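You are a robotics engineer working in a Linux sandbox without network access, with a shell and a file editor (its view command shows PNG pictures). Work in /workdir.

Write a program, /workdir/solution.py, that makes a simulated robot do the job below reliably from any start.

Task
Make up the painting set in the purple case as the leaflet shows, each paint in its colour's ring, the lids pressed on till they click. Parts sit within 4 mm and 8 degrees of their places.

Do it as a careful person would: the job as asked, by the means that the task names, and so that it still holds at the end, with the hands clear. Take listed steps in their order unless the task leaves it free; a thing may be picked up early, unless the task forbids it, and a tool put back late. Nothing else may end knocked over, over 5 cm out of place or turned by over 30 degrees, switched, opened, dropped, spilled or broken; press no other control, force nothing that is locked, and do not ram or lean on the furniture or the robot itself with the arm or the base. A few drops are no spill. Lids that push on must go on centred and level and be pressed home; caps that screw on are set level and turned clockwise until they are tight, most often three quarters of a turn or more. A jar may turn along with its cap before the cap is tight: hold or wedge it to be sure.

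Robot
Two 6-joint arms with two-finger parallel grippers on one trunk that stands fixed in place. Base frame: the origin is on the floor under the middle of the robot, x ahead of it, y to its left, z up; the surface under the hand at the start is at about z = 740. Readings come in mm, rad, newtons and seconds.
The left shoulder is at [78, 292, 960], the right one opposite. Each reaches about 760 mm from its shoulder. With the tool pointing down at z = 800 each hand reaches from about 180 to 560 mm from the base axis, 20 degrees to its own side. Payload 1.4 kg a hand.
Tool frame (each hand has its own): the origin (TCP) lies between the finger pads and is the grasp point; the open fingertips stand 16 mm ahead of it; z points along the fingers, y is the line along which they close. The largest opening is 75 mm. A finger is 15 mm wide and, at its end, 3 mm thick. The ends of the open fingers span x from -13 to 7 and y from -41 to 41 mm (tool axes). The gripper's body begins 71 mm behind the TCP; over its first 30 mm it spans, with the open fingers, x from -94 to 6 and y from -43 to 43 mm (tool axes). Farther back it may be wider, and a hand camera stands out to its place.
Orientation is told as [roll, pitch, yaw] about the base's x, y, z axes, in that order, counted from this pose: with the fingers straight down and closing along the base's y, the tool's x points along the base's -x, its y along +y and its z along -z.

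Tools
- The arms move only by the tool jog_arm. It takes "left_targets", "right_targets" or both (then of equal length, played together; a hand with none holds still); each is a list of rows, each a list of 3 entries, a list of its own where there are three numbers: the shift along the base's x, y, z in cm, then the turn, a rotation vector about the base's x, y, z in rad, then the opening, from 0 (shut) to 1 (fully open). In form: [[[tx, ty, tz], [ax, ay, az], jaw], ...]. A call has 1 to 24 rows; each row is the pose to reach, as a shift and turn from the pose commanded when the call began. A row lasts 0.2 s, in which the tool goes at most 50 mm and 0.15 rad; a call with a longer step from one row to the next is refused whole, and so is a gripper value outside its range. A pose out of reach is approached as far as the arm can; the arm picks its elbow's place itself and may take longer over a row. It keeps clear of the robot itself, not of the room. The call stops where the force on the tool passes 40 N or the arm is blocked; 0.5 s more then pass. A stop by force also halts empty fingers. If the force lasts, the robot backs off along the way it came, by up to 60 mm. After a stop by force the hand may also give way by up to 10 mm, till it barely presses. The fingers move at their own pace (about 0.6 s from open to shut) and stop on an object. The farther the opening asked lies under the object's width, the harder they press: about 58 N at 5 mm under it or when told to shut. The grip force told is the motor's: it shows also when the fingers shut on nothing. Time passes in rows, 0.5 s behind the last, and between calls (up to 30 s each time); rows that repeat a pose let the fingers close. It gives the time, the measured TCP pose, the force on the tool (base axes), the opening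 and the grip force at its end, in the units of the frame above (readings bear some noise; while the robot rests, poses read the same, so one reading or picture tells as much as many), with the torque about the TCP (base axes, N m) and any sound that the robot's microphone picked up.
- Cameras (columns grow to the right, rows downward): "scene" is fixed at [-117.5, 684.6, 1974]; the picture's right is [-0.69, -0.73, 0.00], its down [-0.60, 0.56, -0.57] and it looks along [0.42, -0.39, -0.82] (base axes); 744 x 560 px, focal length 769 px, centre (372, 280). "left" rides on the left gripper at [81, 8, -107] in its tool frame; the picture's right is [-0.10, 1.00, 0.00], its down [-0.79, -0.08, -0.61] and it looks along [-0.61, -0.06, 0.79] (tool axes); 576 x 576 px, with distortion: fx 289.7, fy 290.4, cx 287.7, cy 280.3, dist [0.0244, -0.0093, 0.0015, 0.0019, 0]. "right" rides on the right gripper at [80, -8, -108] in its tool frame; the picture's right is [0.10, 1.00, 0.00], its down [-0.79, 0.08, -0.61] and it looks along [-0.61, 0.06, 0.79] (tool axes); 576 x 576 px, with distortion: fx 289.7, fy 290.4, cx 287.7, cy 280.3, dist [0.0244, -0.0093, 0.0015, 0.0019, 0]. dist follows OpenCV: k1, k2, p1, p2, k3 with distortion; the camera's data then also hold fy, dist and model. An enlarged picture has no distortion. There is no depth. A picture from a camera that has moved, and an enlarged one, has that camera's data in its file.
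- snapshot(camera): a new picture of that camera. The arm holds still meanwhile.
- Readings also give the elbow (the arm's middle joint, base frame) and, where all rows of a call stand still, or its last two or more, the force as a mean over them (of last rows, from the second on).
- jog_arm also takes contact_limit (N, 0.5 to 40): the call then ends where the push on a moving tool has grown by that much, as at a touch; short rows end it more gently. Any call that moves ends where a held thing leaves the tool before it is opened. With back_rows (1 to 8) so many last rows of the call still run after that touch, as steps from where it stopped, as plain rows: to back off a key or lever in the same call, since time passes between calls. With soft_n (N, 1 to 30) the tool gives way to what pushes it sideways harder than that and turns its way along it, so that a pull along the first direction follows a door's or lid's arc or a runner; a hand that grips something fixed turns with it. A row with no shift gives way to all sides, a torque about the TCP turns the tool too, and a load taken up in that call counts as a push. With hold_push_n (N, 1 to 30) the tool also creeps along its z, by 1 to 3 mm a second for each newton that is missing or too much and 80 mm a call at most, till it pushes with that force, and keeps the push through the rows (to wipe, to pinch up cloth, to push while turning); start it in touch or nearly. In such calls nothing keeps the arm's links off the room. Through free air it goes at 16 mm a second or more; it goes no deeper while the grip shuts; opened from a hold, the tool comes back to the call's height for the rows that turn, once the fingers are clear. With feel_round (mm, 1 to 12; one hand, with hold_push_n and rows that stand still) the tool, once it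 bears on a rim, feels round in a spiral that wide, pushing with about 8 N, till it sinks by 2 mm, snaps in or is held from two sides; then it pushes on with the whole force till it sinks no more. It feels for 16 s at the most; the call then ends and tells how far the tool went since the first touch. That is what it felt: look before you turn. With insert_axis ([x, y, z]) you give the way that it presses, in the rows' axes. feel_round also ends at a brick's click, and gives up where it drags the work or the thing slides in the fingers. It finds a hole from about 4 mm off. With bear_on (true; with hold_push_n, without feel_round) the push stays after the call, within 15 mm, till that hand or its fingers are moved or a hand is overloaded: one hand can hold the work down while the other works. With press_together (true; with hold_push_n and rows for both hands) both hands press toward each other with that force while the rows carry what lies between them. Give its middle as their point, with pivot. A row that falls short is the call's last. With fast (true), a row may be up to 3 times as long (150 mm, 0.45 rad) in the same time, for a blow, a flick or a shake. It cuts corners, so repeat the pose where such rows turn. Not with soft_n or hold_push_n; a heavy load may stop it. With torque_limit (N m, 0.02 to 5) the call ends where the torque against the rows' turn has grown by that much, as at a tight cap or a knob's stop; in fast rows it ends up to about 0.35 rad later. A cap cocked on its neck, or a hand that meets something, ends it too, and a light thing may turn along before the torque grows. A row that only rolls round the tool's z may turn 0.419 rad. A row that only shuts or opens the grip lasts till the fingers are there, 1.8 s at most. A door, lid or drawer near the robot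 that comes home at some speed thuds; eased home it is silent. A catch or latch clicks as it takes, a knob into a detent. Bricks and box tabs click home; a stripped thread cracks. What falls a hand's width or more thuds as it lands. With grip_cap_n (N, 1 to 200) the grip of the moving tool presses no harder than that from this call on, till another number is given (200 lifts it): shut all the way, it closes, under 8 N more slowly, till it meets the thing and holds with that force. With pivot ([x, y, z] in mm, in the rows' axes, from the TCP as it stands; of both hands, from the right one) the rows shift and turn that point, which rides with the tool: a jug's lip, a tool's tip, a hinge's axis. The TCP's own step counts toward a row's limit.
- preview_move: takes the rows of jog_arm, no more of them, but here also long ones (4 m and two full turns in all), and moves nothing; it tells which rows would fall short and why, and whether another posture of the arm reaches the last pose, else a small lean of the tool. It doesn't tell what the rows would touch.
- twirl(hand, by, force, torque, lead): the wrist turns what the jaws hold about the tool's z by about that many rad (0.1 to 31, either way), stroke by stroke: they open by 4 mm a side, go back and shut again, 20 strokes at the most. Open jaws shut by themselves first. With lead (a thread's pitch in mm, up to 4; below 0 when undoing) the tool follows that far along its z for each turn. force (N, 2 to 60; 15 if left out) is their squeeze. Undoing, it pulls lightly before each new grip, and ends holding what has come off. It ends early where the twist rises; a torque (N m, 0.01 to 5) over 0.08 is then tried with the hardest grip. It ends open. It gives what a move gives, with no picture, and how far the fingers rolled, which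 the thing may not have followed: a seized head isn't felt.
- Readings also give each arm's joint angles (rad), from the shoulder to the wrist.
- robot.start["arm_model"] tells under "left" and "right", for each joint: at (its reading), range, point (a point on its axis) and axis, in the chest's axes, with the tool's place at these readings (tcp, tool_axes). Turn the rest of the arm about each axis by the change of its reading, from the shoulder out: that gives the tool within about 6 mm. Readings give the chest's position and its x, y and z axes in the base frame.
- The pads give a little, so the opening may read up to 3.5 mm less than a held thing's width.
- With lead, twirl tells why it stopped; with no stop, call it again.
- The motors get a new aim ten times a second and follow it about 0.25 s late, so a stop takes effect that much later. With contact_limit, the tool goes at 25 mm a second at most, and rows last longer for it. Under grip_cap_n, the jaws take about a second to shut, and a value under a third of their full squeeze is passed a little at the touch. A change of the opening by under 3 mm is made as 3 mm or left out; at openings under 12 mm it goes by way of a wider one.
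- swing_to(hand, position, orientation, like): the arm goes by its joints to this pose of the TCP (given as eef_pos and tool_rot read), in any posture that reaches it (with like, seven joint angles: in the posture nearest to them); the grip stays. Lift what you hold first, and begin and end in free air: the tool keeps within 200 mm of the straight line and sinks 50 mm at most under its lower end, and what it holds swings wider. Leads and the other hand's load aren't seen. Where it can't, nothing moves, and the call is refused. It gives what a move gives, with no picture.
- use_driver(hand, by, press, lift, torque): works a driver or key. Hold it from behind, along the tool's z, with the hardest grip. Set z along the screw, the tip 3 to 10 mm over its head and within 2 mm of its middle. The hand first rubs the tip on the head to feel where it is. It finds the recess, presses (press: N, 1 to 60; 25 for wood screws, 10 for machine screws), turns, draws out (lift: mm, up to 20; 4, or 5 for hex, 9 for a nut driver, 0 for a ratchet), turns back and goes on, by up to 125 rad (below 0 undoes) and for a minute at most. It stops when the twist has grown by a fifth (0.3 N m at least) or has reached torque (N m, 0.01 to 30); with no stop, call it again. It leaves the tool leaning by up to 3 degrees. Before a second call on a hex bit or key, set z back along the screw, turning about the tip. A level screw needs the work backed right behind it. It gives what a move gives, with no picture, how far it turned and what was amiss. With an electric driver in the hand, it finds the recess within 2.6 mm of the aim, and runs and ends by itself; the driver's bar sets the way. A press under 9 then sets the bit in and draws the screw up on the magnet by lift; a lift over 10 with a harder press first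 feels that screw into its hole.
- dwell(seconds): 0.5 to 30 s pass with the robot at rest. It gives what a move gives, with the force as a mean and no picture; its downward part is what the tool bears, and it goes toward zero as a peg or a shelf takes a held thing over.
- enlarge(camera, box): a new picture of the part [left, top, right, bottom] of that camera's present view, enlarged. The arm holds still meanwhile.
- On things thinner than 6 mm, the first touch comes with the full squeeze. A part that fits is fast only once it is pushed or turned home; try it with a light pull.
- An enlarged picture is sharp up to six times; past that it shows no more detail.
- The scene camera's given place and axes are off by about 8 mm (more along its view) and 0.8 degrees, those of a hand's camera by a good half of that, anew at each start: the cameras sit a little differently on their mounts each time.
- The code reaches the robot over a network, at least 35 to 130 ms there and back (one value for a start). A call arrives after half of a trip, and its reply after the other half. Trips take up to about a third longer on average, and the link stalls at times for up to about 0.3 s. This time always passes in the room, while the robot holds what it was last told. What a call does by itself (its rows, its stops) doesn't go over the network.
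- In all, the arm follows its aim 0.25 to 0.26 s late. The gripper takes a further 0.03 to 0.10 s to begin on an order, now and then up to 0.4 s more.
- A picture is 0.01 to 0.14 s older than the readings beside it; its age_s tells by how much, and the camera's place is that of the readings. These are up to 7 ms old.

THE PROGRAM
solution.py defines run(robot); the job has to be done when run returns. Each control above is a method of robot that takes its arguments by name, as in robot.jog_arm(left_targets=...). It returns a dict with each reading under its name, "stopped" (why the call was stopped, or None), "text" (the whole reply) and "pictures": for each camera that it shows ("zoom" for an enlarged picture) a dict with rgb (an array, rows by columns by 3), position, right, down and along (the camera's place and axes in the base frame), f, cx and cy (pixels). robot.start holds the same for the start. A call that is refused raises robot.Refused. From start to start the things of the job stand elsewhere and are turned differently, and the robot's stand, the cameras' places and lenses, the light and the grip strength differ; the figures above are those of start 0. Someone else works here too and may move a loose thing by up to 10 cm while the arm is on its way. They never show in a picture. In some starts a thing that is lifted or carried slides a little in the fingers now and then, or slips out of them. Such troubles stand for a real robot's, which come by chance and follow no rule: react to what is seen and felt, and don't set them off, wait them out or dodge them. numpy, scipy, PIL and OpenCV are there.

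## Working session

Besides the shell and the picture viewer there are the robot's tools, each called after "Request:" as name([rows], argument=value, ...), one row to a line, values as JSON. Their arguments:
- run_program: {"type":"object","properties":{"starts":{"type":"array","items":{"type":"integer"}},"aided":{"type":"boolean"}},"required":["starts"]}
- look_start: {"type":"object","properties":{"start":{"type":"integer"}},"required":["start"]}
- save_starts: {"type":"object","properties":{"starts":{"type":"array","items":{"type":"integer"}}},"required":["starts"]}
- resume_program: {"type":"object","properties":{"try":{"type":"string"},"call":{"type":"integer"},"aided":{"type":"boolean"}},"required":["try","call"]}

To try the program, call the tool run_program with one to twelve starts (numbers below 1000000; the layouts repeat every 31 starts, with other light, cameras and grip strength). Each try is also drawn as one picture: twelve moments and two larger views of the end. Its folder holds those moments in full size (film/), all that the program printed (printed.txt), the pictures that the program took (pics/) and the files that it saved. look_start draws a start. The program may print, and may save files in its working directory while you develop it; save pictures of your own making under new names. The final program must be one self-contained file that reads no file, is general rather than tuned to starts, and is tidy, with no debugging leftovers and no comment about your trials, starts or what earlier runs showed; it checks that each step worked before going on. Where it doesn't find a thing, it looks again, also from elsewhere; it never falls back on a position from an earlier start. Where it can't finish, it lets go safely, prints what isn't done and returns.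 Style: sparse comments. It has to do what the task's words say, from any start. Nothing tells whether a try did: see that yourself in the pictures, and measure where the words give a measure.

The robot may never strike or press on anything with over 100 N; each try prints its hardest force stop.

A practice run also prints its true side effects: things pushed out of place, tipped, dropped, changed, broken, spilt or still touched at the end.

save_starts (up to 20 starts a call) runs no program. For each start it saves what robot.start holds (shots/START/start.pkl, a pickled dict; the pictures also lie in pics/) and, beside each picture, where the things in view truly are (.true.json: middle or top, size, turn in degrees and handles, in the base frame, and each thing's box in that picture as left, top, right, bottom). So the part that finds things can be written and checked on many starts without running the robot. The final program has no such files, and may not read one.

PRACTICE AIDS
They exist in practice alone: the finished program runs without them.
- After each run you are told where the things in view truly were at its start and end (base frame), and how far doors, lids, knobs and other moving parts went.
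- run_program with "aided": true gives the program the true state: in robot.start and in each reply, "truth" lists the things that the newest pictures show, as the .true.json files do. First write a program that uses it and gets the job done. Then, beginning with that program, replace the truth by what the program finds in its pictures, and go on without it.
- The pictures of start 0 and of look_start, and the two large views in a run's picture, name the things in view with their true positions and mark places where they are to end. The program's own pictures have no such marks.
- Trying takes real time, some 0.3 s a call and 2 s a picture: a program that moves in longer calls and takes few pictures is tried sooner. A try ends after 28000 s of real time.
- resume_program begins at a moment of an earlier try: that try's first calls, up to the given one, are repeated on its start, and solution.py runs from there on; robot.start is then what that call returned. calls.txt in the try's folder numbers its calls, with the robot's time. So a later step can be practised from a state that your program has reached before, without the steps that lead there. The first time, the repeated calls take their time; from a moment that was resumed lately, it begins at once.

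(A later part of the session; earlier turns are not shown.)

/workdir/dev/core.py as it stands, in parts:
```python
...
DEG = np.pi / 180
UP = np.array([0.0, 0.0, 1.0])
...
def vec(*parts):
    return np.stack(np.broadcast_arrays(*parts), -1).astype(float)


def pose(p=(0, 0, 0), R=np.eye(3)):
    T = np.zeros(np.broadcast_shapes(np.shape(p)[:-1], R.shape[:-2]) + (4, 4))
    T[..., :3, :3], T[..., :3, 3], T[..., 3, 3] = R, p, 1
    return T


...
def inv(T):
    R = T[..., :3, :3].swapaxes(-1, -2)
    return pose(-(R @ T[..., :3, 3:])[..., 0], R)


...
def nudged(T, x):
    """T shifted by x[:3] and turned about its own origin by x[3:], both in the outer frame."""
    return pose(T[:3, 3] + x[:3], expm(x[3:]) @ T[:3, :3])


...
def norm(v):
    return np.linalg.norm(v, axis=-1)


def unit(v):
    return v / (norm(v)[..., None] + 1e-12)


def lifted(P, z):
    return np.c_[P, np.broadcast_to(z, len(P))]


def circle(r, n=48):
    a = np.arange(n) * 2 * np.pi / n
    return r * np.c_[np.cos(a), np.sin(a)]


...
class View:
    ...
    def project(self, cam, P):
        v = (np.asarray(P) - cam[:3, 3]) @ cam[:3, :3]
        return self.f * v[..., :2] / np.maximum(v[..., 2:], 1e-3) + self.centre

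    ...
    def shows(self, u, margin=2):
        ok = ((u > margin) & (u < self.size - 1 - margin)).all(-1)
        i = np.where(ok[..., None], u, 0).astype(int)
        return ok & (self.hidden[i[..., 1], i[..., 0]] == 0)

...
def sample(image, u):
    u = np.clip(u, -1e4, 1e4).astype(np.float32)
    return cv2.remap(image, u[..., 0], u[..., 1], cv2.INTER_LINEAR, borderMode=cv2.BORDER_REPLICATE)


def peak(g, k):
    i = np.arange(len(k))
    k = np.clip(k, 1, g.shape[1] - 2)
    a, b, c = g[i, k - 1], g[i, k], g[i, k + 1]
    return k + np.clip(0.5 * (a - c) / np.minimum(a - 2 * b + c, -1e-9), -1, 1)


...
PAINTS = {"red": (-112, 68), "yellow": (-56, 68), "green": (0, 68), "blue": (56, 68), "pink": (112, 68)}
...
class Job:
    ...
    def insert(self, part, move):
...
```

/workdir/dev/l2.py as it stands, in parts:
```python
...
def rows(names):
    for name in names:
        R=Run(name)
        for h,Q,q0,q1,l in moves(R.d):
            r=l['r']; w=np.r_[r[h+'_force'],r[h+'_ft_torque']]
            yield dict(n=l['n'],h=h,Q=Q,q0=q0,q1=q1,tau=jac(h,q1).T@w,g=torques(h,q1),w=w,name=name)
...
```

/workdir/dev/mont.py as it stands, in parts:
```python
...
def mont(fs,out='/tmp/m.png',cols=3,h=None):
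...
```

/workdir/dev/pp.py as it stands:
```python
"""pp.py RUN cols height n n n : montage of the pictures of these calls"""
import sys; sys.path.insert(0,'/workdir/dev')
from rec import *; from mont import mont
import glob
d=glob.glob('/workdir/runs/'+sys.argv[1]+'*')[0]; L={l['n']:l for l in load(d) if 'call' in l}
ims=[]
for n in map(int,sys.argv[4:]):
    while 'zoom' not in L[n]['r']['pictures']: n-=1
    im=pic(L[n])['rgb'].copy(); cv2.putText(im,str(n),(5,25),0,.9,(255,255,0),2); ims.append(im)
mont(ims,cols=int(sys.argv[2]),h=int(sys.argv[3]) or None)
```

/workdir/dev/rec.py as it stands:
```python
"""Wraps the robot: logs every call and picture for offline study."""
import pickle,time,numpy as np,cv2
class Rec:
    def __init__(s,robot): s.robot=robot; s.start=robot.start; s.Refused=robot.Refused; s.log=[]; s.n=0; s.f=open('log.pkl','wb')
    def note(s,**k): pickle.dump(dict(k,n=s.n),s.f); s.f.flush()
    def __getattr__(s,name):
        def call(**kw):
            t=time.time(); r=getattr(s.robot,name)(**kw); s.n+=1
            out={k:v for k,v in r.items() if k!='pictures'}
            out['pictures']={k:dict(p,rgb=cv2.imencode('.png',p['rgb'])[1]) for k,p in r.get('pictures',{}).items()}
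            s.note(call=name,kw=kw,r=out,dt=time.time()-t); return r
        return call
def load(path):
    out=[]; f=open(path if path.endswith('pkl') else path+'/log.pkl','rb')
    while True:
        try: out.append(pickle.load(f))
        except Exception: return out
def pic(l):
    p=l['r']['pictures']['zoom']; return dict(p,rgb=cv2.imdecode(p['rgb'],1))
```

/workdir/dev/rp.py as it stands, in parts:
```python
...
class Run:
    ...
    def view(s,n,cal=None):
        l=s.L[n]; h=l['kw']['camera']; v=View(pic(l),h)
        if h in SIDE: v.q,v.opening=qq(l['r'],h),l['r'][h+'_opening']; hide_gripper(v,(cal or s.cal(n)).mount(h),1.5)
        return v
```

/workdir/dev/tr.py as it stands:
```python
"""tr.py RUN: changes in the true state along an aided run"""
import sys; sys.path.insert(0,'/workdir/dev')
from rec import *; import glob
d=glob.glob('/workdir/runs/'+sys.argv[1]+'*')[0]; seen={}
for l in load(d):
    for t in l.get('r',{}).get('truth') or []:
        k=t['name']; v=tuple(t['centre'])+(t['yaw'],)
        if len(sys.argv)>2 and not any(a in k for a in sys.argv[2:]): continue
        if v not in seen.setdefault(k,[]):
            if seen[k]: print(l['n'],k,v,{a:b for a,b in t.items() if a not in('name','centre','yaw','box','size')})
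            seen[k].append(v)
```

```bash
cd /workdir && cat > /tmp/a.py <<'EOF'
import sys; sys.path.insert(0,'/workdir/dev')
from l2 import *
np.set_printoptions(suppress=True,precision=1,linewidth=190)
D=list(rows(['012_start21']))
R=Run('012_start21')
odd=set()
for n,l in R.L.items():
    for x in l['r']['text'].split('\n'):
        if l['call']!='enlarge' and not x.startswith(('left_','right_','chest','clock','left joints','right joints')): print(n,x[:200])
for d in D[8:75]:
    print(d['n'],d['h'][0],len(d['Q'])-1,'dcmd',((d['Q'][-1]-d['Q'][0])*1000).round(),'dq',(d['q1']-d['q0'])*1000,'held',((d['Q'][-1]-d['q1'])*1000).round(),'tau',-d['tau'])
EOF
python3 /tmp/a.py | sed 's/\. / /g; s/\.\]/]/g; s/  */ /g'
```

```text
45 right hand out of reach, approached as far as the arm can: row 4 (row 4: the arm would meet the robot's body; short by 6.0 mm and 0.087 rad)
48 right hand out of reach, approached as far as the arm can: row 6 (row 6: the arm would meet the robot's body; short by 17.0 mm and 0.157 rad)
383 right hand out of reach, approached as far as the arm can: row 5 (row 5: the arm would meet the robot's body; short by 19.0 mm and 0.07 rad)
23 r 7 dcmd [-430 -656 1212 -974 -497 348] dq [-429 -635 1190 -960 -491 336] held [ -4 -9 11 -10 -3 9] tau [-0.1 0.5 0.8 0.3 0.1 0 ]
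25 r 10 dcmd [ 904 18 -28 2 1334 1805] dq [ 898 4 -9 -18 1328 1807] held [ 2 5 -8 10 3 7] tau [ 0.6 -0.7 -1.8 -1 -0.2 0.2]
27 r 7 dcmd [ -432 684 -1265 1001 -507 332] dq [ -427 686 -1270 1007 -504 335] held [-2 3 -3 3 -0 4] tau [-0.6 -1.1 -2.3 -2 0.1 0.3]
29 r 7 dcmd [ -669 -805 1071 -387 -155 -1245] dq [ -667 -793 1059 -389 -150 -1232] held [-4 -8 9 5 -5 -9] tau [-0.3 -0 0.6 0.6 0.2 -0.1]
42 r 8 dcmd [ 948 267 229 -321 -19 857] dq [ 944 272 216 -310 -3 854] held [ 9 7 7 -8 -6 9] tau [ 0.2 0.4 1 0.5 -0.1 -0 ]
44 r 1 dcmd [0 0 0 0 0 0] dq [ 0 0 4 -2 -5 -2] held [ 9 7 3 -6 -1 11] tau [-0 -0.4 -1.3 -0.8 -0.1 0.1]
45 r 16 dcmd [ 315 536 -893 348 1 -1610] dq [ 61 98 -149 45 1 -243] held [ 264 445 -741 297 -2 -1356] tau [-0 -0.2 -0.6 -0.4 -0 0 ]
47 r 1 dcmd [0 0 0 0 0 0] dq [ 0 -2 0 -3 0 0] held [ 264 447 -741 300 -2 -1356] tau [-0 0.1 0.1 0 0.1 -0.1]
48 r 19 dcmd [-1268 -809 661 -25 23 749] dq [-209 -274 328 -44 2 438] held [ -795 -88 -407 320 19 -1045] tau [ 0 0.1 0.5 0.4 0 -0 ]
51 l 5 dcmd [ 275 685 -436 -74 -8 722] dq [ 272 679 -436 -77 -7 723] held [ 5 9 -6 -0 -2 5] tau [ 0 0.6 1.4 0.9 0 -0.1]
53 l 1 dcmd [ 7 23 27 -44 5 33] dq [ 7 24 19 -39 0 27] held [ 6 8 3 -6 3 11] tau [-0.3 0.6 0.4 0 0.2 0 ]
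54 l 3 dcmd [ -1 63 32 -95 0 0] dq [ 0 59 37 -96 0 7] held [ 5 12 -3 -4 3 4] tau [-0 -0.4 -1.8 -1.5 0 0.2]
56 l 2 dcmd [ 2 6 3 -11 1 -5] dq [ 2 7 3 -17 0 -1] held [ 4 11 -3 2 4 -0] tau [ 0 -0 -1.3 -1.2 -0 0.1]
57 l 1 dcmd [0 0 0 0 0 0] dq [ 2 6 0 0 4 -4] held [ 2 5 -3 2 0 4] tau [ 0.3 0.3 0.3 0.1 -0 -0 ]
59 l 3 dcmd [ -2 -62 -22 75 -1 -2] dq [ -2 -49 -19 73 0 0] held [ 2 -9 -6 4 -1 1] tau [-0.4 -1.2 -2.2 -1.3 0.1 0.1]
60 l 24 dcmd [ 483 9 -66 80 22 -1719] dq [ 483 5 -68 77 17 -1712] held [ 3 -5 -4 6 4 -6] tau [-0.2 0.4 1.5 1.2 0.1 0.1]
61 l 4 dcmd [ 57 -30 41 -18 10 -256] dq [ 56 -30 37 -12 9 -258] held [ 4 -5 0 -0 5 -4] tau [-0.1 0.2 1.7 1.4 0.1 0.2]
64 l 4 dcmd [ 5 61 18 -62 3 7] dq [ 7 47 17 -63 3 3] held [ 2 8 2 1 5 -0] tau [-0.1 0.7 0.9 0.5 -0 0.1]
65 l 1 dcmd [-6 2 -5 6 1 -4] dq [-3 6 -2 7 0 -1] held [-1 5 -1 -1 6 -4] tau [ 0.3 0 -0.9 -0.8 -0.1 -0.1]
66 l 1 dcmd [ 5 -12 2 -5 1 -1] dq [ 2 0 -5 4 0 -4] held [ 1 -7 6 -10 6 -1] tau [-0.3 -0.4 -0.9 -0.6 0.2 -0.1]
68 l 4 dcmd [ -1 28 10 -26 -5 6] dq [ -2 8 11 -27 2 0] held [ 2 13 5 -9 -1 6] tau [-0.1 1.5 1.6 0.7 -0.1 0.1]
69 l 1 dcmd [0 0 0 0 0 0] dq [ 0 0 -2 7 -2 4] held [ 2 13 7 -16 1 2] tau [ 0 1.3 0.7 0 -0.2 0 ]
70 l 3 dcmd [ -5 -93 -55 140 1 -5] dq [ -4 -69 -47 122 2 -4] held [ 1 -11 -1 2 -0 0] tau [ 0.1 -0.5 -0.5 -0.1 0 -0.1]
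72 l 22 dcmd [-1201 -22 48 -51 -23 1557] dq [-1197 -32 55 -55 -21 1555] held [-2 -0 -7 6 -2 2] tau [ 0.1 0.2 1.1 0.9 -0 -0 ]
74 l 1 dcmd [ -1 47 8 -46 7 -15] dq [ -2 42 4 -42 4 -10] held [-1 4 -3 2 1 -3] tau [ 0.1 0.7 0.7 0.2 -0 0 ]
75 l 3 dcmd [ 1 64 33 -94 -4 3] dq [ 2 65 24 -86 -2 1] held [-2 4 5 -6 -1 -1] tau [-0.1 0.3 0.1 -0.1 0.1 0 ]
77 l 2 dcmd [ 6 1 7 -10 1 -1] dq [ 4 0 11 -17 0 0] held [ 0 5 1 0 1 -2] tau [ 0.1 0.7 1.9 1.3 0 -0.1]
78 l 1 dcmd [0 0 0 0 0 0] dq [ 1 3 -2 2 3 0] held [-1 2 3 -2 -2 -2] tau [-0 0.6 0.3 -0 0.1 -0.1]
80 l 3 dcmd [ 1 -61 -25 76 3 4] dq [ 2 -50 -19 75 2 4] held [-2 -9 -3 -0 -1 -2] tau [-0.2 -0.7 -1.2 -0.7 0.1 0.1]
81 l 24 dcmd [ 679 95 -213 125 -9 -1075] dq [ 675 76 -201 113 -14 -1072] held [ 2 10 -14 11 3 -5] tau [ 0.2 -1 -2.1 -1.5 0 -0.2]
82 l 14 dcmd [ 307 280 -549 262 -10 -861] dq [ 306 287 -557 267 -9 -867] held [ 4 3 -6 7 2 1] tau [ 0.4 -1.2 -2 -1.7 -0 -0.4]
85 l 3 dcmd [ 4 18 61 -84 17 8] dq [ 3 10 62 -82 11 3] held [ 5 11 -7 5 7 6] tau [-0.3 0.5 0.4 0.2 0.1 0.1]
87 l 5 dcmd [ -2 12 12 -25 -1 -0] dq [ 2 10 7 -17 2 2] held [ 0 14 -2 -3 5 4] tau [ 0.2 -0.9 -2.7 -2.6 0.1 -0.5]
88 l 1 dcmd [0 0 0 0 0 0] dq [-2 -1 0 -7 0 -2] held [ 2 15 -2 4 5 6] tau [-0.4 0.6 0.7 0.4 0.1 0 ]
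89 l 3 dcmd [ -4 -64 -76 119 -5 -8] dq [ -1 -47 -63 111 0 -1] held [ -1 -3 -15 12 -0 -1] tau [ 0.3 -0.6 -0.4 -0.1 -0.1 -0 ]
91 l 24 dcmd [-696 -357 682 -298 -2 2146] dq [-692 -353 661 -284 3 2136] held [-5 -7 6 -2 -5 9] tau [-0.1 0.3 0.9 0.6 0 -0 ]
93 l 1 dcmd [ 16 31 20 -39 -3 8] dq [ 9 16 23 -37 -5 16] held [ 2 8 4 -4 -3 1] tau [-0.2 0.4 0.1 -0.1 0.1 0 ]
94 l 3 dcmd [ -5 62 32 -94 5 -6] dq [ -3 63 30 -96 2 0] held [ 0 6 6 -2 0 -5] tau [-0.1 0.8 0.3 -0.1 0.1 -0 ]
96 l 2 dcmd [ 5 6 3 -9 -2 5] dq [ 1 5 5 -10 0 1] held [ 4 7 4 -2 -2 -1] tau [ 0.1 0.6 1.8 1.2 0 -0.1]
97 l 1 dcmd [0 0 0 0 0 0] dq [ 2 5 2 -2 -2 0] held [ 2 2 2 0 -0 -1] tau [ 0.2 0.6 0 -0.2 -0.1 0.1]
99 l 3 dcmd [ -2 -59 -27 75 1 1] dq [ -2 -47 -20 68 2 0] held [ 2 -9 -5 7 -1 -0] tau [-0 0.1 1 0.9 0.1 -0.1]
100 l 24 dcmd [ 758 37 -125 97 -10 -1206] dq [ 754 23 -124 98 -14 -1199] held [ 6 5 -6 6 3 -7] tau [ 0.2 -0.4 -1.3 -1 -0.1 -0.1]
101 l 10 dcmd [ 217 107 -192 82 3 -478] dq [ 220 97 -188 84 3 -481] held [ 2 15 -10 4 3 -4] tau [-0 0.6 0.3 -0.1 -0 -0.1]
104 l 4 dcmd [ 7 46 13 -51 8 -4] dq [ 4 58 2 -37 7 -4] held [ 5 3 1 -10 4 -4] tau [ 0.3 -0.8 -1.4 -1 -0 -0.2]
105 l 1 dcmd [ 1 -10 -1 -7 -1 -1] dq [ 2 0 -4 -9 0 -2] held [ 4 -7 4 -8 3 -3] tau [ 0.3 -0.7 -1 -0.6 -0 -0.1]
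106 l 1 dcmd [-5 -3 4 7 -1 6] dq [-2 -2 0 -2 2 0] held [ 2 -9 8 1 1 3] tau [-0.2 0.7 2.1 1.7 0 0.3]
107 l 1 dcmd [ 3 -1 4 6 -6 2] dq [ 2 -3 7 9 -4 0] held [ 3 -7 4 -2 -1 5] tau [-0.1 0.3 1.7 1.6 -0 0.3]
109 l 5 dcmd [ -3 30 4 -30 6 -1] dq [ 1 14 4 -23 4 2] held [-1 9 4 -9 1 1] tau [ 1 -0.4 -2.1 -1.8 -0.3 -0.2]
110 l 1 dcmd [0 0 0 0 0 0] dq [-3 0 -4 6 0 0] held [ 2 9 8 -15 1 1] tau [ 0.4 -0.6 -0.6 -0.3 -0.1 -0.1]
111 l 3 dcmd [ -5 -77 -65 131 -1 -4] dq [ -5 -60 -56 115 -2 -3] held [ 2 -8 -1 1 2 -0] tau [-0.4 -0.1 1.4 1.6 0.1 0.3]
113 l 8 dcmd [-793 202 -366 37 -316 -13] dq [-791 180 -340 23 -311 -13] held [ 0 15 -27 15 -3 0] tau [-0.5 -2 -3.2 -2.7 0.1 -0.4]
115 l 1 dcmd [ 12 29 7 -39 3 -10] dq [ 10 35 -5 -25 0 -5] held [ 3 9 -15 1 -0 -5] tau [-0.1 -0 -0.8 -1 0 -0.2]
116 l 3 dcmd [ -5 38 61 -93 0 2] dq [ -3 44 40 -87 0 0] held [ 1 3 6 -5 -0 -3] tau [-0.3 -0.6 -1.3 -1.2 0.1 -0.2]
118 l 1 dcmd [ -6 -17 16 -9 -3 -9] dq [ -2 -4 9 -9 0 -10] held [ -3 -10 13 -5 -3 -2] tau [ 0.2 0.4 1.5 1.5 -0.1 0.2]
119 l 1 dcmd [-1 -4 10 -2 -2 6] dq [-3 -2 8 -2 -5 3] held [ -1 -12 16 -5 0 1] tau [ 0.2 0.4 0.8 0.8 -0.1 0.1]
120 l 1 dcmd [ 7 -2 2 1 7 -4] dq [ 5 -5 11 -1 7 0] held [ 0 -10 7 -2 0 -3] tau [-0.5 0.2 0.4 0.3 0.2 0.1]
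121 l 1 dcmd [ -6 12 -14 5 -6 -1] dq [-2 2 2 -4 -7 -2] held [-4 1 -9 6 1 -3] tau [-0.7 -0.7 -1.8 -1.6 0.2 -0.3]
122 l 1 dcmd [0 0 0 0 0 0] dq [ -3 0 -11 11 0 -3] held [-1 1 2 -5 1 0] tau [-0.5 -1.4 -2.6 -2.2 0.2 -0.4]
124 l 3 dcmd [ 0 -37 -45 79 -2 -0] dq [ 0 -30 -31 71 -2 0] held [ -0 -6 -12 3 1 -0] tau [ 0.2 -0.2 -0.1 0.1 -0.1 0 ]
125 l 11 dcmd [ 512 48 -133 -99 212 905] dq [ 511 26 -119 -106 208 906] held [ 1 16 -26 10 5 -1] tau [-0.1 -0.6 -0.9 -0.7 0 0 ]
128 l 4 dcmd [ -5 14 67 -83 4 5] dq [ -2 20 45 -74 5 3] held [-2 9 -4 2 4 1] tau [0.1 1.5 2.5 2.2 0 0.1]
130 l 5 dcmd [ 3 11 15 -26 -3 -3] dq [ 2 1 11 -15 -1 0] held [-1 19 1 -9 1 -2] tau [0 2.2 1.6 0.6 0.1 0 ]
131 l 10 dcmd [ 0 2 2 -4 0 0] dq [ -2 11 -21 7 0 0] held [ 1 10 24 -21 1 -2] tau [ 0.4 2.5 1.9 0.8 -0.1 0 ]
132 l 10 dcmd [ 0 2 2 -4 0 0] dq [ 0 -7 14 -14 -2 0] held [ 1 19 12 -11 3 -2] tau [0.3 3.2 2.7 1.4 0 0.1]
133 l 10 dcmd [ 0 2 2 -4 0 0] dq [ 0 2 -4 -6 -2 0] held [ 1 19 18 -9 5 -2] tau [ 0.4 3.9 3.9 2.4 -0.1 0.2]
134 l 1 dcmd [0 0 0 0 0 0] dq [ 0 12 0 0 2 0] held [ 1 7 18 -9 3 -2] tau [ 0.1 1.3 0.7 0.1 -0 -0 ]
135 l 3 dcmd [ -3 -47 -115 141 -4 -0] dq [ -3 -32 -94 126 0 -2] held [ 1 -8 -3 6 -1 -1] tau [ 0 0.1 1.1 1.3 -0.1 0.1]
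```

```bash
cd /workdir && cat > dev/tm.py <<'EOF'
import sys; sys.path.insert(0,'/workdir/dev')
from rec import *; import glob
for name in sys.argv[1:]:
    L=[l for l in load(glob.glob('/workdir/runs/'+name+'*')[0]) if 'call' in l]
    for c in sorted({l['call'] for l in L}):
        E=[l for l in L if l['call']==c]; rows=sum(len(l['kw'].get('left_targets',l['kw'].get('right_targets',[]))) for l in E)
        print(name,c,len(E),'wall',round(sum(l['dt'] for l in E)),'rows',rows)
    E=[l for l in L if l['call']=='jog_arm']; A=np.array([[1,len(l['kw'].get('left_targets',l['kw'].get('right_targets')))] for l in E]); print(np.linalg.lstsq(A,[l['dt'] for l in E],rcond=None)[0], 'pics in jog replies',{tuple(l['r']['pictures']) for l in E})
EOF
python3 dev/tm.py 012_start6 012_start21 014; ps aux --sort=-%cpu | head -5; nproc; grep -v -e '^chest' -e '^right joints' -e '^stops' -e '^left joints' runs/012_start21/printed.txt | cut -c1-90 | grep -v -e settle -e 'scan scene' -e PLAN| sed -n '12,400p' | sed 's/  */ /g' | tr '\n' ';' | cut -c1-9000
```

```text
012_start6 enlarge 114 wall 163 rows 0
012_start6 jog_arm 266 wall 997 rows 1202
012_start6 swing_to 10 wall 58 rows 0
[2.00187265 0.38643417] pics in jog replies {()}
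012_start21 enlarge 120 wall 167 rows 0
012_start21 jog_arm 255 wall 965 rows 1140
012_start21 swing_to 12 wall 60 rows 0
[2.08624442 0.38024145] pics in jog replies {()}
014 dwell 24 wall 34 rows 0
014 enlarge 24 wall 39 rows 0
014 jog_arm 8 wall 33 rows 100
[ 5.0692462  -0.07334349] pics in jog replies {()}
USER       PID %CPU %MEM    VSZ   RSS TTY      STAT START   TIME COMMAND
root         1  0.4  0.3  64992 13044 ?        S<Ll 15:34   0:29 /process_api --firecracker-init --addr 0.0.0.0:2024 --max-ws-buffer-size 32768 --block-local-connections --log-vsock-port 5002 --control-vsock-port 5001 --listen-vsock-port 2024 --tcp-readiness-only --auth-required
root      1251  0.3  0.0      0     0 ?        I    15:50   0:18 [kdamond.0]
root      1140  0.0  0.0      0     0 ?        I    15:46   0:02 [kworker/0:2-virtio_vsock]
2
[43] scan right [('green', [265.0, -244.0])];butterfly: it is not where it was;[46] scan right [];heart: it is not where it was;[52] lying paw [-0.7 -3.7 1. ] 741.00 0.95 1.00;[55] lying paw [-0.6 -0.3 -0.4] 740.61 0.84 1.00;[57] gripped [-0. -0.3 -0.5] 39.70 40.86 21.10;[58] in hand [0.5 0.4 1.6] [ 1.5 -2. -0.3] 0.84 0.63;[62] in hand [-0.1 -0.1 -0.3] [-0.3 -0.1 0. ] 0.85 0.63;[63] case left 368 0.91 1.19;[66] over [ 0.1 -0.1 0.3] [-0.2 -0.2 0.1];[68] down [ 1. -0.3 5.1] [2.0, -1.9, 2.3];[71] placed [-1. 0.2 -2.2] [-7.3 2.8 2.5] 0.80;[73] lying frog [ 0.9 2. -1.2] 738.81 0.80 1.00;[76] lying frog [-0.1 -1.9 0.2] 738.98 0.83 1.00;[78] gripped [-0.5 0.3 -0.3] 43.90 45.04 21.50;[79] in hand [ 0.4 -0. 0.6] [ 0.2 -0.5 0. ] 0.92 0.64;[83] in hand [0. 0. 0.1] [-0.1 0.3 0.1] 0.91 0.64;[84] case left 347 0.83 0.60;[85] over [0.2 0.1 0.4] [ 0.2 -0.1 0.1];[87] down [-0.1 -0.5 3.9] [-9.3, 5.8, 2.4];[90] placed [-0.7 -1.5 -0.9] [-5.3 3.5 -0.6] 0.85;[92] lying daisy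 [-0.3 -3.6 2.9] 742.88 0.94 1.00;[95] lying daisy [-0.1 -0.3 -0.2] 742.71 0.89 1.00;[97] gripped [-0.8 0.1 -0.2] 39.00 39.67 21.20;[98] in hand [-0.5 -0.4 0.2] [ 0.6 -0.4 0.1] 0.87 0.57;[102] in hand [-0. -0. 0.] [-0.4 -0. 0.1] 0.90 0.57;[103] case left 358 0.79 0.52;[107] over [ 1.6 -1.2 -0.2] [-0.2 -0.4 0.1];[109] down [ 0.1 -0.3 4.8] [-3.5, 7.0, 2.2];[112] placed [ 0.3 -0.5 0.2] [-6. 4.2 -0.2] 0.73;[114] lying star [ 1.7 -2.6 -0.9] 739.05 0.85 1.00;[117] lying star [-1.1 2.4 1.4] 740.43 0.89 1.00;[122] gripped [1.8 1.3 1.8] 41.40 42.31 21.60;[123] in hand [ 0.1 0.3 -0.3] [-1. -0.3 1.1] 0.87 0.82;[126] in hand [-0.2 0.2 0.2] [ 0. 0.3 -0.1] 0.93 0.82;[127] case left 337 0.80 0.86;[128] over [ 0.3 -0.3 -0. ] [ 0. -0. -0.1];[130] down [-0.9 -0.9 7.8] [1.8, -1.2, 3.5];[131] wiggled [ 1.7 -1.8 7.5] [2.9, -1.3, 3.7];[132] wiggled [ 2.1 -2.3 7.7] [4.8, -2.8, 4.5];[133] wiggled [ 3.3 -3.9 7.9] [8.4, -5.0, 4.3];[136] placed [ 1.2 -0.7 5. ] [-12.2 -2. -3.2] 0.36;[138] lying brush [ 2.4 -0.9 -1.1] 750.92 0.85 1.00;[141] lying brush [-0.1 -1.4 -1.6] 749.34 0.89 1.00;[143] gripped [ 0.6 -0.4 0.2] 9.10 10.00 28.80;[144] in hand [-0.4 1.3 1.4] [ 3.1 0.8 -0.3] 0.95 0.58;[147] in hand [-0.2 -0.1 -0.3] [-0.5 -0. -0.1] 0.96 0.59;[148] case left 245 0.91 1.14;[152] over [-1.7 -0.4 -0.2] [ 0. 0.2 -0.2];[154] down [ 0.5 -0.5 2.1] [1.4, -0.1, 1.4];[157] placed [1.8 4.7 8.6] [14.6 0.7 -0.1] 0.80;[159] lying brush [ 0.7 -0.6 -1. ] 751.03 0.89 1.00;[162] lying brush [ 0.3 -0.1 0.3] 751.29 0.94 1.00;[166] gripped [-0.3 -0.1 -0.5] 8.70 10.00 32.40;[167] in hand [-0.4 0.8 -0.3] [ 1.5 0.4 -0.5] 0.95 0.61;[170] in hand [-0.1 0. 0. ] [ 0.1 0. -0.1] 0.95 0.61;[171] case left 277 0.77 0.30;[175] over [0.2 0.6 1.7] [0. 0. 0.1];[177] down [0.2 1.4 2.9] [-0.9, 0.6, 0.8];[180] placed [-0.3 8.4 8.1] [9.3 0.4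 1. ] 0.82;[182] lying red [-0.4 -3.7 -1.4] 738.57 0.75 1.00;[185] lying red [ 1.7 -4.5 -1.3] 737.22 0.74 1.00;[187] gripped [ 0.2 -0.5 0.2] 28.90 29.98 20.90;[188] in hand [-1.3 5.6 2.8] [-0.4 0. -0. ] 0.96 0.62;[191] in hand [-0.2 0.1 0.1] [ 0. -0. -0.] 0.84 0.62;[192] case left 105 0.76 2.18;[196] over [ 1.4 -1.3 3.8] [-0. -0.3 0.2];[198] down [ 0.4 -2. 2.5] [1.2, -1.0, 0.7];[199] wiggled [ 1.1 -1.7 -1.2] [3.3, -1.9, 1.9];[202] placed [-0.2 -1.5 -0.6] [-0.3 0.6 -0. ] 0.82;[204] lying green [-1.7 -1.8 1.4] 740.86 0.68 1.00;[207] lying green [ 0.7 -3. -0.7] 740.18 0.81 1.00;[210] gripped [ 0.2 0.4 -0.5] 28.70 29.98 21.10;[211] in hand [-0.5 1.8 -0.2] [-1. 0.2 -0. ] 0.84 0.65;[214] in hand [0.1 0.2 0.1] [ 0. -0. -0.] 0.81 0.65;[215] case left 217 0.74 1.21;[219] over [-1. -0.8 1.1] [ 0. 0. -0.2];[221] down [ 0.8 -1.6 6.9] [2.6, -1.0, 4.2];[222] wiggled [ 1. -1.6 7. ] [2.0, -0.8, 5.6];[223] wiggled [ 0.8 -1.6 7. ] [4.2, -1.2, 4.0];[224] wiggled [ 3.8 -5.5 6.9] [5.3, -2.1, 4.7];[227] placed [-0.5 -0.1 0.5] [-0. 0.2 -0. ] 0.77;[232] lying yellow [-22.1 2.4 1.8] 741.82 0.83 1.00;[234] scan right [('blue', [398.0, -322.0]), ('lid', [559.0, -207.0]), ('pink', [552.0, -4;yellow: it is not where it was;[237] lying pink [-0.3 -1.2 0.8] 743.48 0.85 1.00;pink: it is not between the fingers;[243] lying blue [ 0.9 1.2 -0.3] 741.33 0.89 1.00;[246] lying blue [ 0.5 -1.1 -2.3] 739.07 0.89 1.00;[251] gripped [ 0.8 -0. 0.3] 29.10 29.96 21.30;[252] in hand [ 0.3 -0.3 0.5] [ 0.3 -0.6 0. ] 0.97 0.57;[255] in hand [-0. -0. 0.] [-0.1 -0. 0. ] 0.91 0.56;[256] case right 283 0.92 1.20;[260] over [-1.1 0.3 -0.2] [0.1 0.1 0. ];[262] down [-0.9 -0.5 -1.7] [0.4, -0.7, 1.6];[265] placed [-0.7 -1.5 -0.2] [ 0.2 -0. -0. ] 0.80;[267] lying lid [ 0.6 -1.7 -0.2] 739.79 0.94 1.00;[270] lying lid [-0.3 1.5 -1.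 ] 738.83 0.91 1.00;[273] gripped [-0.2 0.5 0.7] 34.40 34.96 26.20;[274] in hand [ 1.6 -0.5 -0.3] [ 0. -0.3 0. ] 0.94 0.60;[277] in hand [-0.2 0.3 0.6] [-0.4 0.3 0. ] 0.99 0.59;[278] case right 205 0.78 1.51;[282] over [-1.7 0. -0.8] [-0.2 0.2 0.3];[284] down [-0.2 0.4 0. ] [-0.1, -0.4, 1.2];[286] pressed [ -0.1 0.2 -10.5] [1.0, -0.6, 1.1] ;right_elbow: [285.0, -216.9, 1106.0];[287] pressed [ -0.2 0.4 -13.9] [-1.3, -0.5, 4.5] elbow: [285.8, -215.9, 1105.1];[288] pressed [ -0.3 0.7 -14.4] [-4.6, -2.1, 7.8] elbow: [286.1, -216.0, 1103.9];[289] pressed [ -0.1 0.7 -14.8] [-0.3, -0.4, 10.3] lbow: [286.1, -216.0, 1103.9];[293] placed [ 1.2 -0.1 -10.6] [-18.4 -8.6 -0.3] 0.89;[295] lying lid [ 1.4 -1. -1. ] 739.02 0.96 1.00;[298] lying lid [-0.4 -0.4 -0.4] 738.66 0.94 1.00;[302] gripped [-0.6 -0.1 0.1] 34.60 34.96 20.80;[303] in hand [-0.2 -0.5 0. ] [ 0.2 -0.4 -0. ] 0.98 0.60;[306] in hand [-0.3 0.3 0.8] [0.1 0.3 0. ] 0.99 0.60;[307] case right 229 0.95 1.07;[311] over [-0.7 0.4 -0.9] [0. 0.2 0.1];[313] down [-1.2 0.5 -2. ] [-0.6, -0.4, 1.1];[315] pressed [ -0.4 0.4 -11.5] [1.1, -0.2, 0.4] right_elbow: [190.0, -226.0, 1190.0];[316] pressed [ 0. 0.7 -13.8] [-0.4, -1.5, 6.7] lbow: [191.0, -225.0, 1188.9];[317] pressed [ 0.1 1. -14.3] [-2.7, -2.2, 14.8] bow: [191.8, -224.9, 1189.1];[318] pressed [ -0.2 1.1 -14.9] [-4.9, -6.1, 21.5] 91.8, -224.1, 1188.0];[322] placed [ 1.3 1. -2. ] [ 1. -1.3 -0. ] 0.52;[325] lying lid [ 0.7 -4.5 1.2] 739.32 0.94 1.00;[328] lying lid [ 0.4 -0.3 0.2] 739.56 0.99 1.00;[333] gripped [-0.2 -0.5 0.9] 34.00 34.97 22.60;[334] in hand [-0.2 2.3 2.7] [-0.4 -0.4 0. ] 0.99 0.58;[338] in hand [0. 0. 0.1] [-0.3 -0.1 -0. ] 0.95 0.58;[339] case right 218 0.80 1.17;[343] over [0.8 1.4 1.2] [ 0. -0.3 -0. ];[345] down [0.6 1.1 6.8] [0.4, -1.6, 4.7];[347] pressed [0.7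 1.3 6.3] [0.1, -0.4, 7.8] lbow: [247.1, -220.0, 1150.0];[348] pressed [1. 1.7 5.7] [-0.7, -1.4, 13.4] bow: [247.1, -220.0, 1150.0];[349] pressed [1. 1.8 5.1] [-3.5, -3.9, 15.6] bow: [247.9, -219.9, 1149.2];[350] pressed [1. 1.8 4.6] [-4.7, -4.2, 20.7] bow: [247.9, -219.9, 1149.2];[354] placed [-0. 1.6 3.5] [-7.3 5.9 -0. ] 0.72;[356] lying lid [ 1.6 -2. -0.6] 739.41 0.99 1.00;[359] lying lid [-0.2 0.2 -0.4] 738.99 0.96 1.00;[362] gripped [-0.1 0.1 -0.2] 34.60 34.96 20.90;[363] in hand [ 0.7 -0.5 -0.5] [ 0.5 -1. 0. ] 0.96 0.61;[366] in hand [-0.3 0.3 0.6] [ 0.6 0.3 -0. ] 0.95 0.61;[367] case right 237 0.91 0.90;[371] over [-0.6 1.2 1.2] [ 0.1 -0.2 0.2];[373] down [0.1 0.9 7.1] [1.6, -0.5, 6.9];[375] pressed [0.5 0.9 6.6] [1.1, -0.5, 11.5] elbow: [217.0, -225.0, 1174.9];[376] pressed [1. 1.2 6.1] [0.0, -2.1, 15.7] lbow: [217.1, -224.9, 1174.2];[377] pressed [0.9 1.2 5.3] [-2.1, -3.8, 20.9] lbow: [217.8, -225.1, 1173.9];[378] pressed [1. 1.6 4.9] [-3.4, -5.3, 25.5] lbow: [217.8, -225.1, 1173.9];[382] placed [1.1 0.2 3.2] [-12. 17.9 1.7] 0.93;[384] scan right [];lid: it is not where it was;[387] clock 474.00;
```

```bash
cd /workdir && python3 dev/tr.py 012_start21 yellow pink case star lid | cut -c1-120; python3 dev/pp.py 012_start21 4 480 182 185 188 191 207 211 232 234 240 338 354 382; cp /tmp/m.png /tmp/m1.png
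```

```text
1 paint pot lid (204.0, -163.0, 746.0, -36.0) {'tilt': 0, 'foot_top_z': [740.0, 752.0]}
69 painting set case (435.0, -19.0, 749.0, -177.0) {'tilt': 0, 'foot_top_z': [740.0, 758.0]}
122 chunky plaster star (570.0, 229.0, 749.0, 16.0) {'tilt': 0, 'foot_top_z': [740.0, 758.0]}
124 chunky plaster star (567.0, 230.0, 770.0, 16.0) {'tilt': 1, 'foot_top_z': [761.0, 780.0]}
125 chunky plaster star (498.0, -20.0, 789.0, 39.0) {'tilt': 1, 'foot_top_z': [779.0, 798.0]}
126 chunky plaster star (499.0, -20.0, 789.0, 39.0) {'tilt': 1, 'foot_top_z': [780.0, 798.0]}
128 chunky plaster star (501.0, -19.0, 767.0, 39.0) {'tilt': 1, 'foot_top_z': [758.0, 777.0]}
130 chunky plaster star (502.0, -20.0, 765.0, 39.0) {'tilt': 0, 'foot_top_z': [756.0, 774.0]}
131 chunky plaster star (504.0, -21.0, 765.0, 39.0) {'tilt': 0, 'foot_top_z': [756.0, 774.0]}
132 chunky plaster star (504.0, -22.0, 765.0, 39.0) {'tilt': 0, 'foot_top_z': [756.0, 774.0]}
133 chunky plaster star (506.0, -23.0, 765.0, 39.0) {'tilt': 1, 'foot_top_z': [756.0, 774.0]}
231 yellow paint pot (541.0, -304.0, 755.0, 102.0) {'tilt': 0, 'foot_top_z': [740.0, 770.0]}
232 yellow paint pot (534.0, -303.0, 755.0, 101.0) {'tilt': 0, 'foot_top_z': [740.0, 770.0]}
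233 yellow paint pot (504.0, -298.0, 755.0, 100.0) {'tilt': 0, 'foot_top_z': [740.0, 770.0]}
242 pink paint pot (504.0, -387.0, 755.0, -158.0) {'tilt': 0, 'foot_top_z': [740.0, 770.0]}
273 paint pot lid (399.0, -381.0, 746.0, 67.0) {'tilt': 0, 'foot_top_z': [740.0, 752.0]}
275 paint pot lid (398.0, -381.0, 769.0, 67.0) {'tilt': 0, 'foot_top_z': [763.0, 775.0]}
276 paint pot lid (494.0, -84.0, 810.0, -10.0) {'tilt': 0, 'foot_top_z': [804.0, 816.0]}
277 paint pot lid (495.0, -84.0, 810.0, -10.0) {'tilt': 0, 'foot_top_z': [804.0, 816.0]}
279 paint pot lid (496.0, -84.0, 790.0, -10.0) {'tilt': 1, 'foot_top_z': [783.0, 796.0]}
280 paint pot lid (495.0, -84.0, 787.0, -10.0) {'tilt': 1, 'foot_top_z': [780.0, 793.0]}
281 paint pot lid (495.0, -84.0, 786.0, -11.0) {'tilt': 1, 'foot_top_z': [780.0, 793.0]}
282 paint pot lid (497.0, -83.0, 789.0, -11.0) {'tilt': 1, 'foot_top_z': [782.0, 795.0]}
284 paint pot lid (496.0, -83.0, 776.0, -11.0) {'tilt': 1, 'foot_top_z': [769.0, 782.0]}
285 paint pot lid (494.0, -84.0, 773.0, -10.0) {'tilt': 1, 'foot_top_z': [767.0, 779.0]}
286 paint pot lid (496.0, -83.0, 765.0, -10.0) {'tilt': 1, 'foot_top_z': [759.0, 772.0]}
287 paint pot lid (495.0, -83.0, 762.0, -10.0) {'tilt': 1, 'foot_top_z': [756.0, 769.0]}
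291 paint pot lid (495.0, -83.0, 762.0, -11.0) {'tilt': 0, 'foot_top_z': [756.0, 768.0]}
```

View /tmp/m1.png

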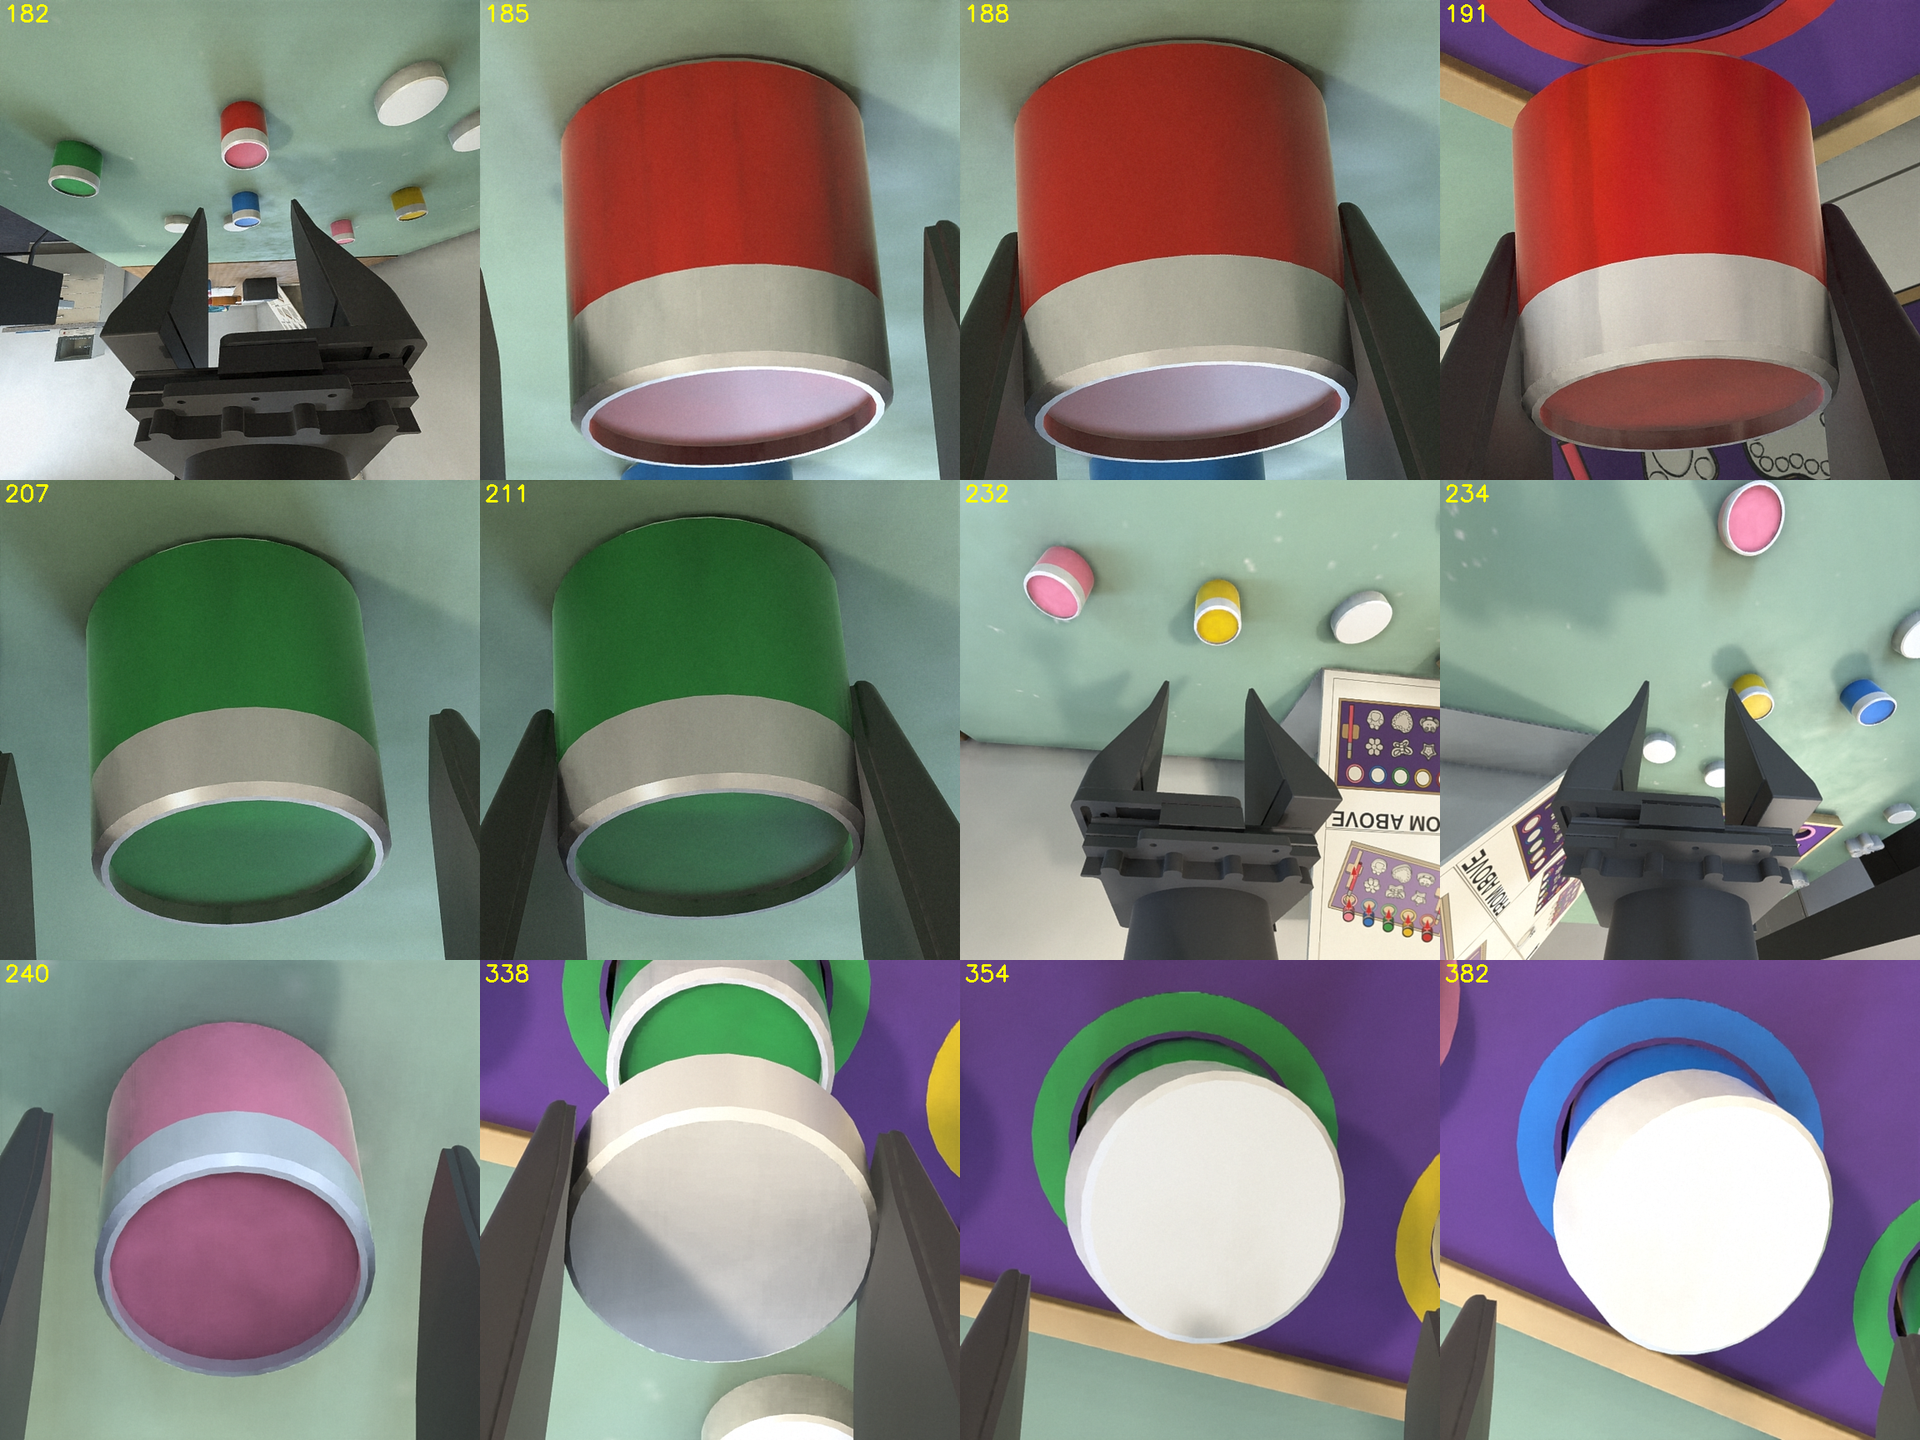

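```bash
cd /workdir && cat > dev/p4.py <<'EOF'
from rp import *
from scipy.optimize import least_squares
items=[]
for name in ('012_start21','012_start6'):
    R=Run(name)
    for f in R.fits:
        if f['name'] in PAINTS and f['pose'][2,3]!=0:
            l=R.L[f['n']]; p=l['r']['pictures']['zoom']
            if p['f']>1000 and not 744<f['pose'][2,3]<760: items.append((name[-2:]+'_'+str(f['n']),R.view(f['n']),inv(f['pose'])@f['cam']))
print(len(items))
par=np.array([15.1,1.2,20.5,28.8,14.05,13.4]) # label r, label z0, z1, chamfer z, top r, mouth r
def curves(par,eye):
    lr,z0,z1,zc,rt,rm=par; N=lifted(circle(1,72),0); e=eye[:3,3]; d=norm(e[:2]); fac=N@unit(e*[1,1,0]); near=fac>0.35; out=[]
    for k,(r,z,m) in enumerate(((lr,z0,near),(lr,z1,near),(15,zc,near),(rt,30,fac>0),(rm,30,fac>-2))):
        out.append((N[m]*r+UP*z,np.cross(UP,N[m]),np.full(m.sum(),k)))
    a=np.arctan2(e[1],e[0])
    for k,(r,zs) in enumerate(((lr,np.arange(3,19,1.)),(15,np.arange(21.5,28,1.))),5):
        for s in(-1,1):
            b=a+s*np.arccos(15/d); out.append((vec(r*np.cos(b),r*np.sin(b),zs),np.tile(UP,(len(zs),1)),np.full(len(zs),k)))
    return [np.concatenate(x) for x in zip(*out)]
def observe(v,eye,par,reach):
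    P,t,k=curves(par,eye); u=v.project(eye,P); tt=unit(v.project(eye,P+.1*t)-u); n=np.c_[tt[:,1],-tt[:,0]]
    s=np.arange(-reach-1,reach+1.1,.5); val=sum(sample(v.smooth,u[:,None]+s[None,:,None]*n[:,None]+j*1.3*tt[:,None]) for j in(-1,0,1))/3
    g=norm(val[:,2:]-val[:,:-2]); kk=g.argmax(1); off=s[0]+.5*(peak(g,kk)+1); ok=v.shows(u)&(g.max(1)>3)&(kk>0)&(kk<g.shape[1]-1)
    return u+off[:,None]*n,n,ok,k
eyes=[e for _,_,e in items]
def res(i,eye,par,ob,e0):
    m,n,ok,k=ob; P=curves2(par,e0); return ((items[i][1].project(eye,P)-m)*n).sum(1)[ok]
def curves2(par,e0): return curves(par,e0)[0]
def moved(e,x): return inv(nudged(pose((0,0,15)),np.r_[x,0])@pose((0,0,-15)))@e
for reach in (14,8,5,3,3,2.5):
    obs=[observe(v,e,par,reach) for (_,v,_),e in zip(items,eyes)]
    if reach>4:
        for o in obs: o[2][np.isin(o[3],(2,3))]=False
    for i in range(len(items)):
        x=least_squares(lambda x:np.r_[res(i,moved(eyes[i],x),par,obs[i],eyes[i]),x[3:]/DEG/2],np.zeros(5),loss='cauchy',f_scale=max(.7,reach/4),x_scale=[1,1,1,.02,.02]).x; eyes[i]=moved(eyes[i],x)
    if reach<9:
        obs=[observe(v,e,par,reach) for (_,v,_),e in zip(items,eyes)]
        J=[];r=[];K=[]
        for i in range(len(items)):
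            f=lambda y:res(i,moved(eyes[i],y[:5]),par+y[5:],obs[i],eyes[i]); r0=f(np.zeros(11)); A=np.array([(f(1e-4*np.eye(11)[j])-r0)/1e-4 for j in range(11)]).T
            w=1/(1+(r0/1.)**2); A=A*w[:,None]; Q=np.linalg.qr(A[:,:5])[0]; J.append(A[:,5:]-Q@(Q.T@A[:,5:])); r.append(r0*w-Q@(Q.T@(r0*w))); K.append(np.c_[obs[i][3][obs[i][2]],r0])
        par=par-np.linalg.lstsq(np.concatenate(J),np.concatenate(r),rcond=None)[0]*1.3; K=np.concatenate(K)
        print(reach,par.round(2).tolist(),[(k,int((K[:,0]==k).sum()),round(float(np.median(abs(K[K[:,0]==k,1]))),2)) for k in range(7)])
ims=[]
for (nm,v,e0),e in zip(items,eyes):
    print(nm,'range change %.1f'%(norm(e[:3,3]-[0,0,15])-norm(e0[:3,3]-[0,0,15])),end='; ')
    im=cv2.resize(v.rgb,None,fx=1.1,fy=1.1)
    for u in v.project(e,curves(par,e)[0]): cv2.circle(im,tuple((((u+.5)*1.1-.5)*16).round().astype(int)),14,(0,255,255),-1,cv2.LINE_AA,4)
    ims.append(im)
mont(ims[0:18:3],cols=3)
EOF
cd dev && python3 p4.py
```

```text
21
8 [15.03, 1.12, 20.77, 28.9, 13.95, 13.37] [(0, 557, 1.05), (1, 417, 3.6), (2, 431, 0.99), (3, 542, 4.33), (4, 1167, 0.68), (5, 387, 1.05), (6, 98, 0.85)]
5 [14.98, 1.05, 20.88, 28.95, 13.95, 13.35] [(0, 542, 0.62), (1, 419, 1.0), (2, 413, 0.54), (3, 431, 3.04), (4, 1133, 0.44), (5, 386, 0.54), (6, 93, 0.64)]
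3 [14.98, 0.97, 20.91, 28.96, 14.05, 13.34] [(0, 530, 0.41), (1, 433, 0.5), (2, 405, 0.27), (3, 432, 1.66), (4, 1129, 0.27), (5, 369, 0.49), (6, 91, 0.41)]
3 [14.99, 0.93, 20.94, 28.97, 14.08, 13.33] [(0, 550, 0.36), (1, 444, 0.36), (2, 409, 0.28), (3, 441, 0.51), (4, 1137, 0.25), (5, 373, 0.55), (6, 95, 0.42)]
2.5 [14.99, 0.91, 20.95, 28.98, 14.09, 13.33] [(0, 545, 0.31), (1, 452, 0.23), (2, 421, 0.23), (3, 461, 0.23), (4, 1124, 0.19), (5, 366, 0.49), (6, 97, 0.45)]
21_185 range change -3.8; 21_188 range change -1.4; 21_191 range change -1.2; 21_207 range change -1.0; 21_211 range change -1.4; 21_214 range change -1.1; 21_246 range change -0.6; 21_252 range change -3.0; 21_255 range change -3.0; t6_167 range change -0.0; t6_173 range change -2.9; t6_176 range change -2.9; t6_194 range change -1.1; t6_199 range change -4.2; t6_202 range change -4.4; t6_226 range change -0.4; t6_232 range change -0.8; t6_235 range change -0.9; t6_253 range change -1.2; t6_256 range change 8.1; t6_259 range change -4.0; 
```

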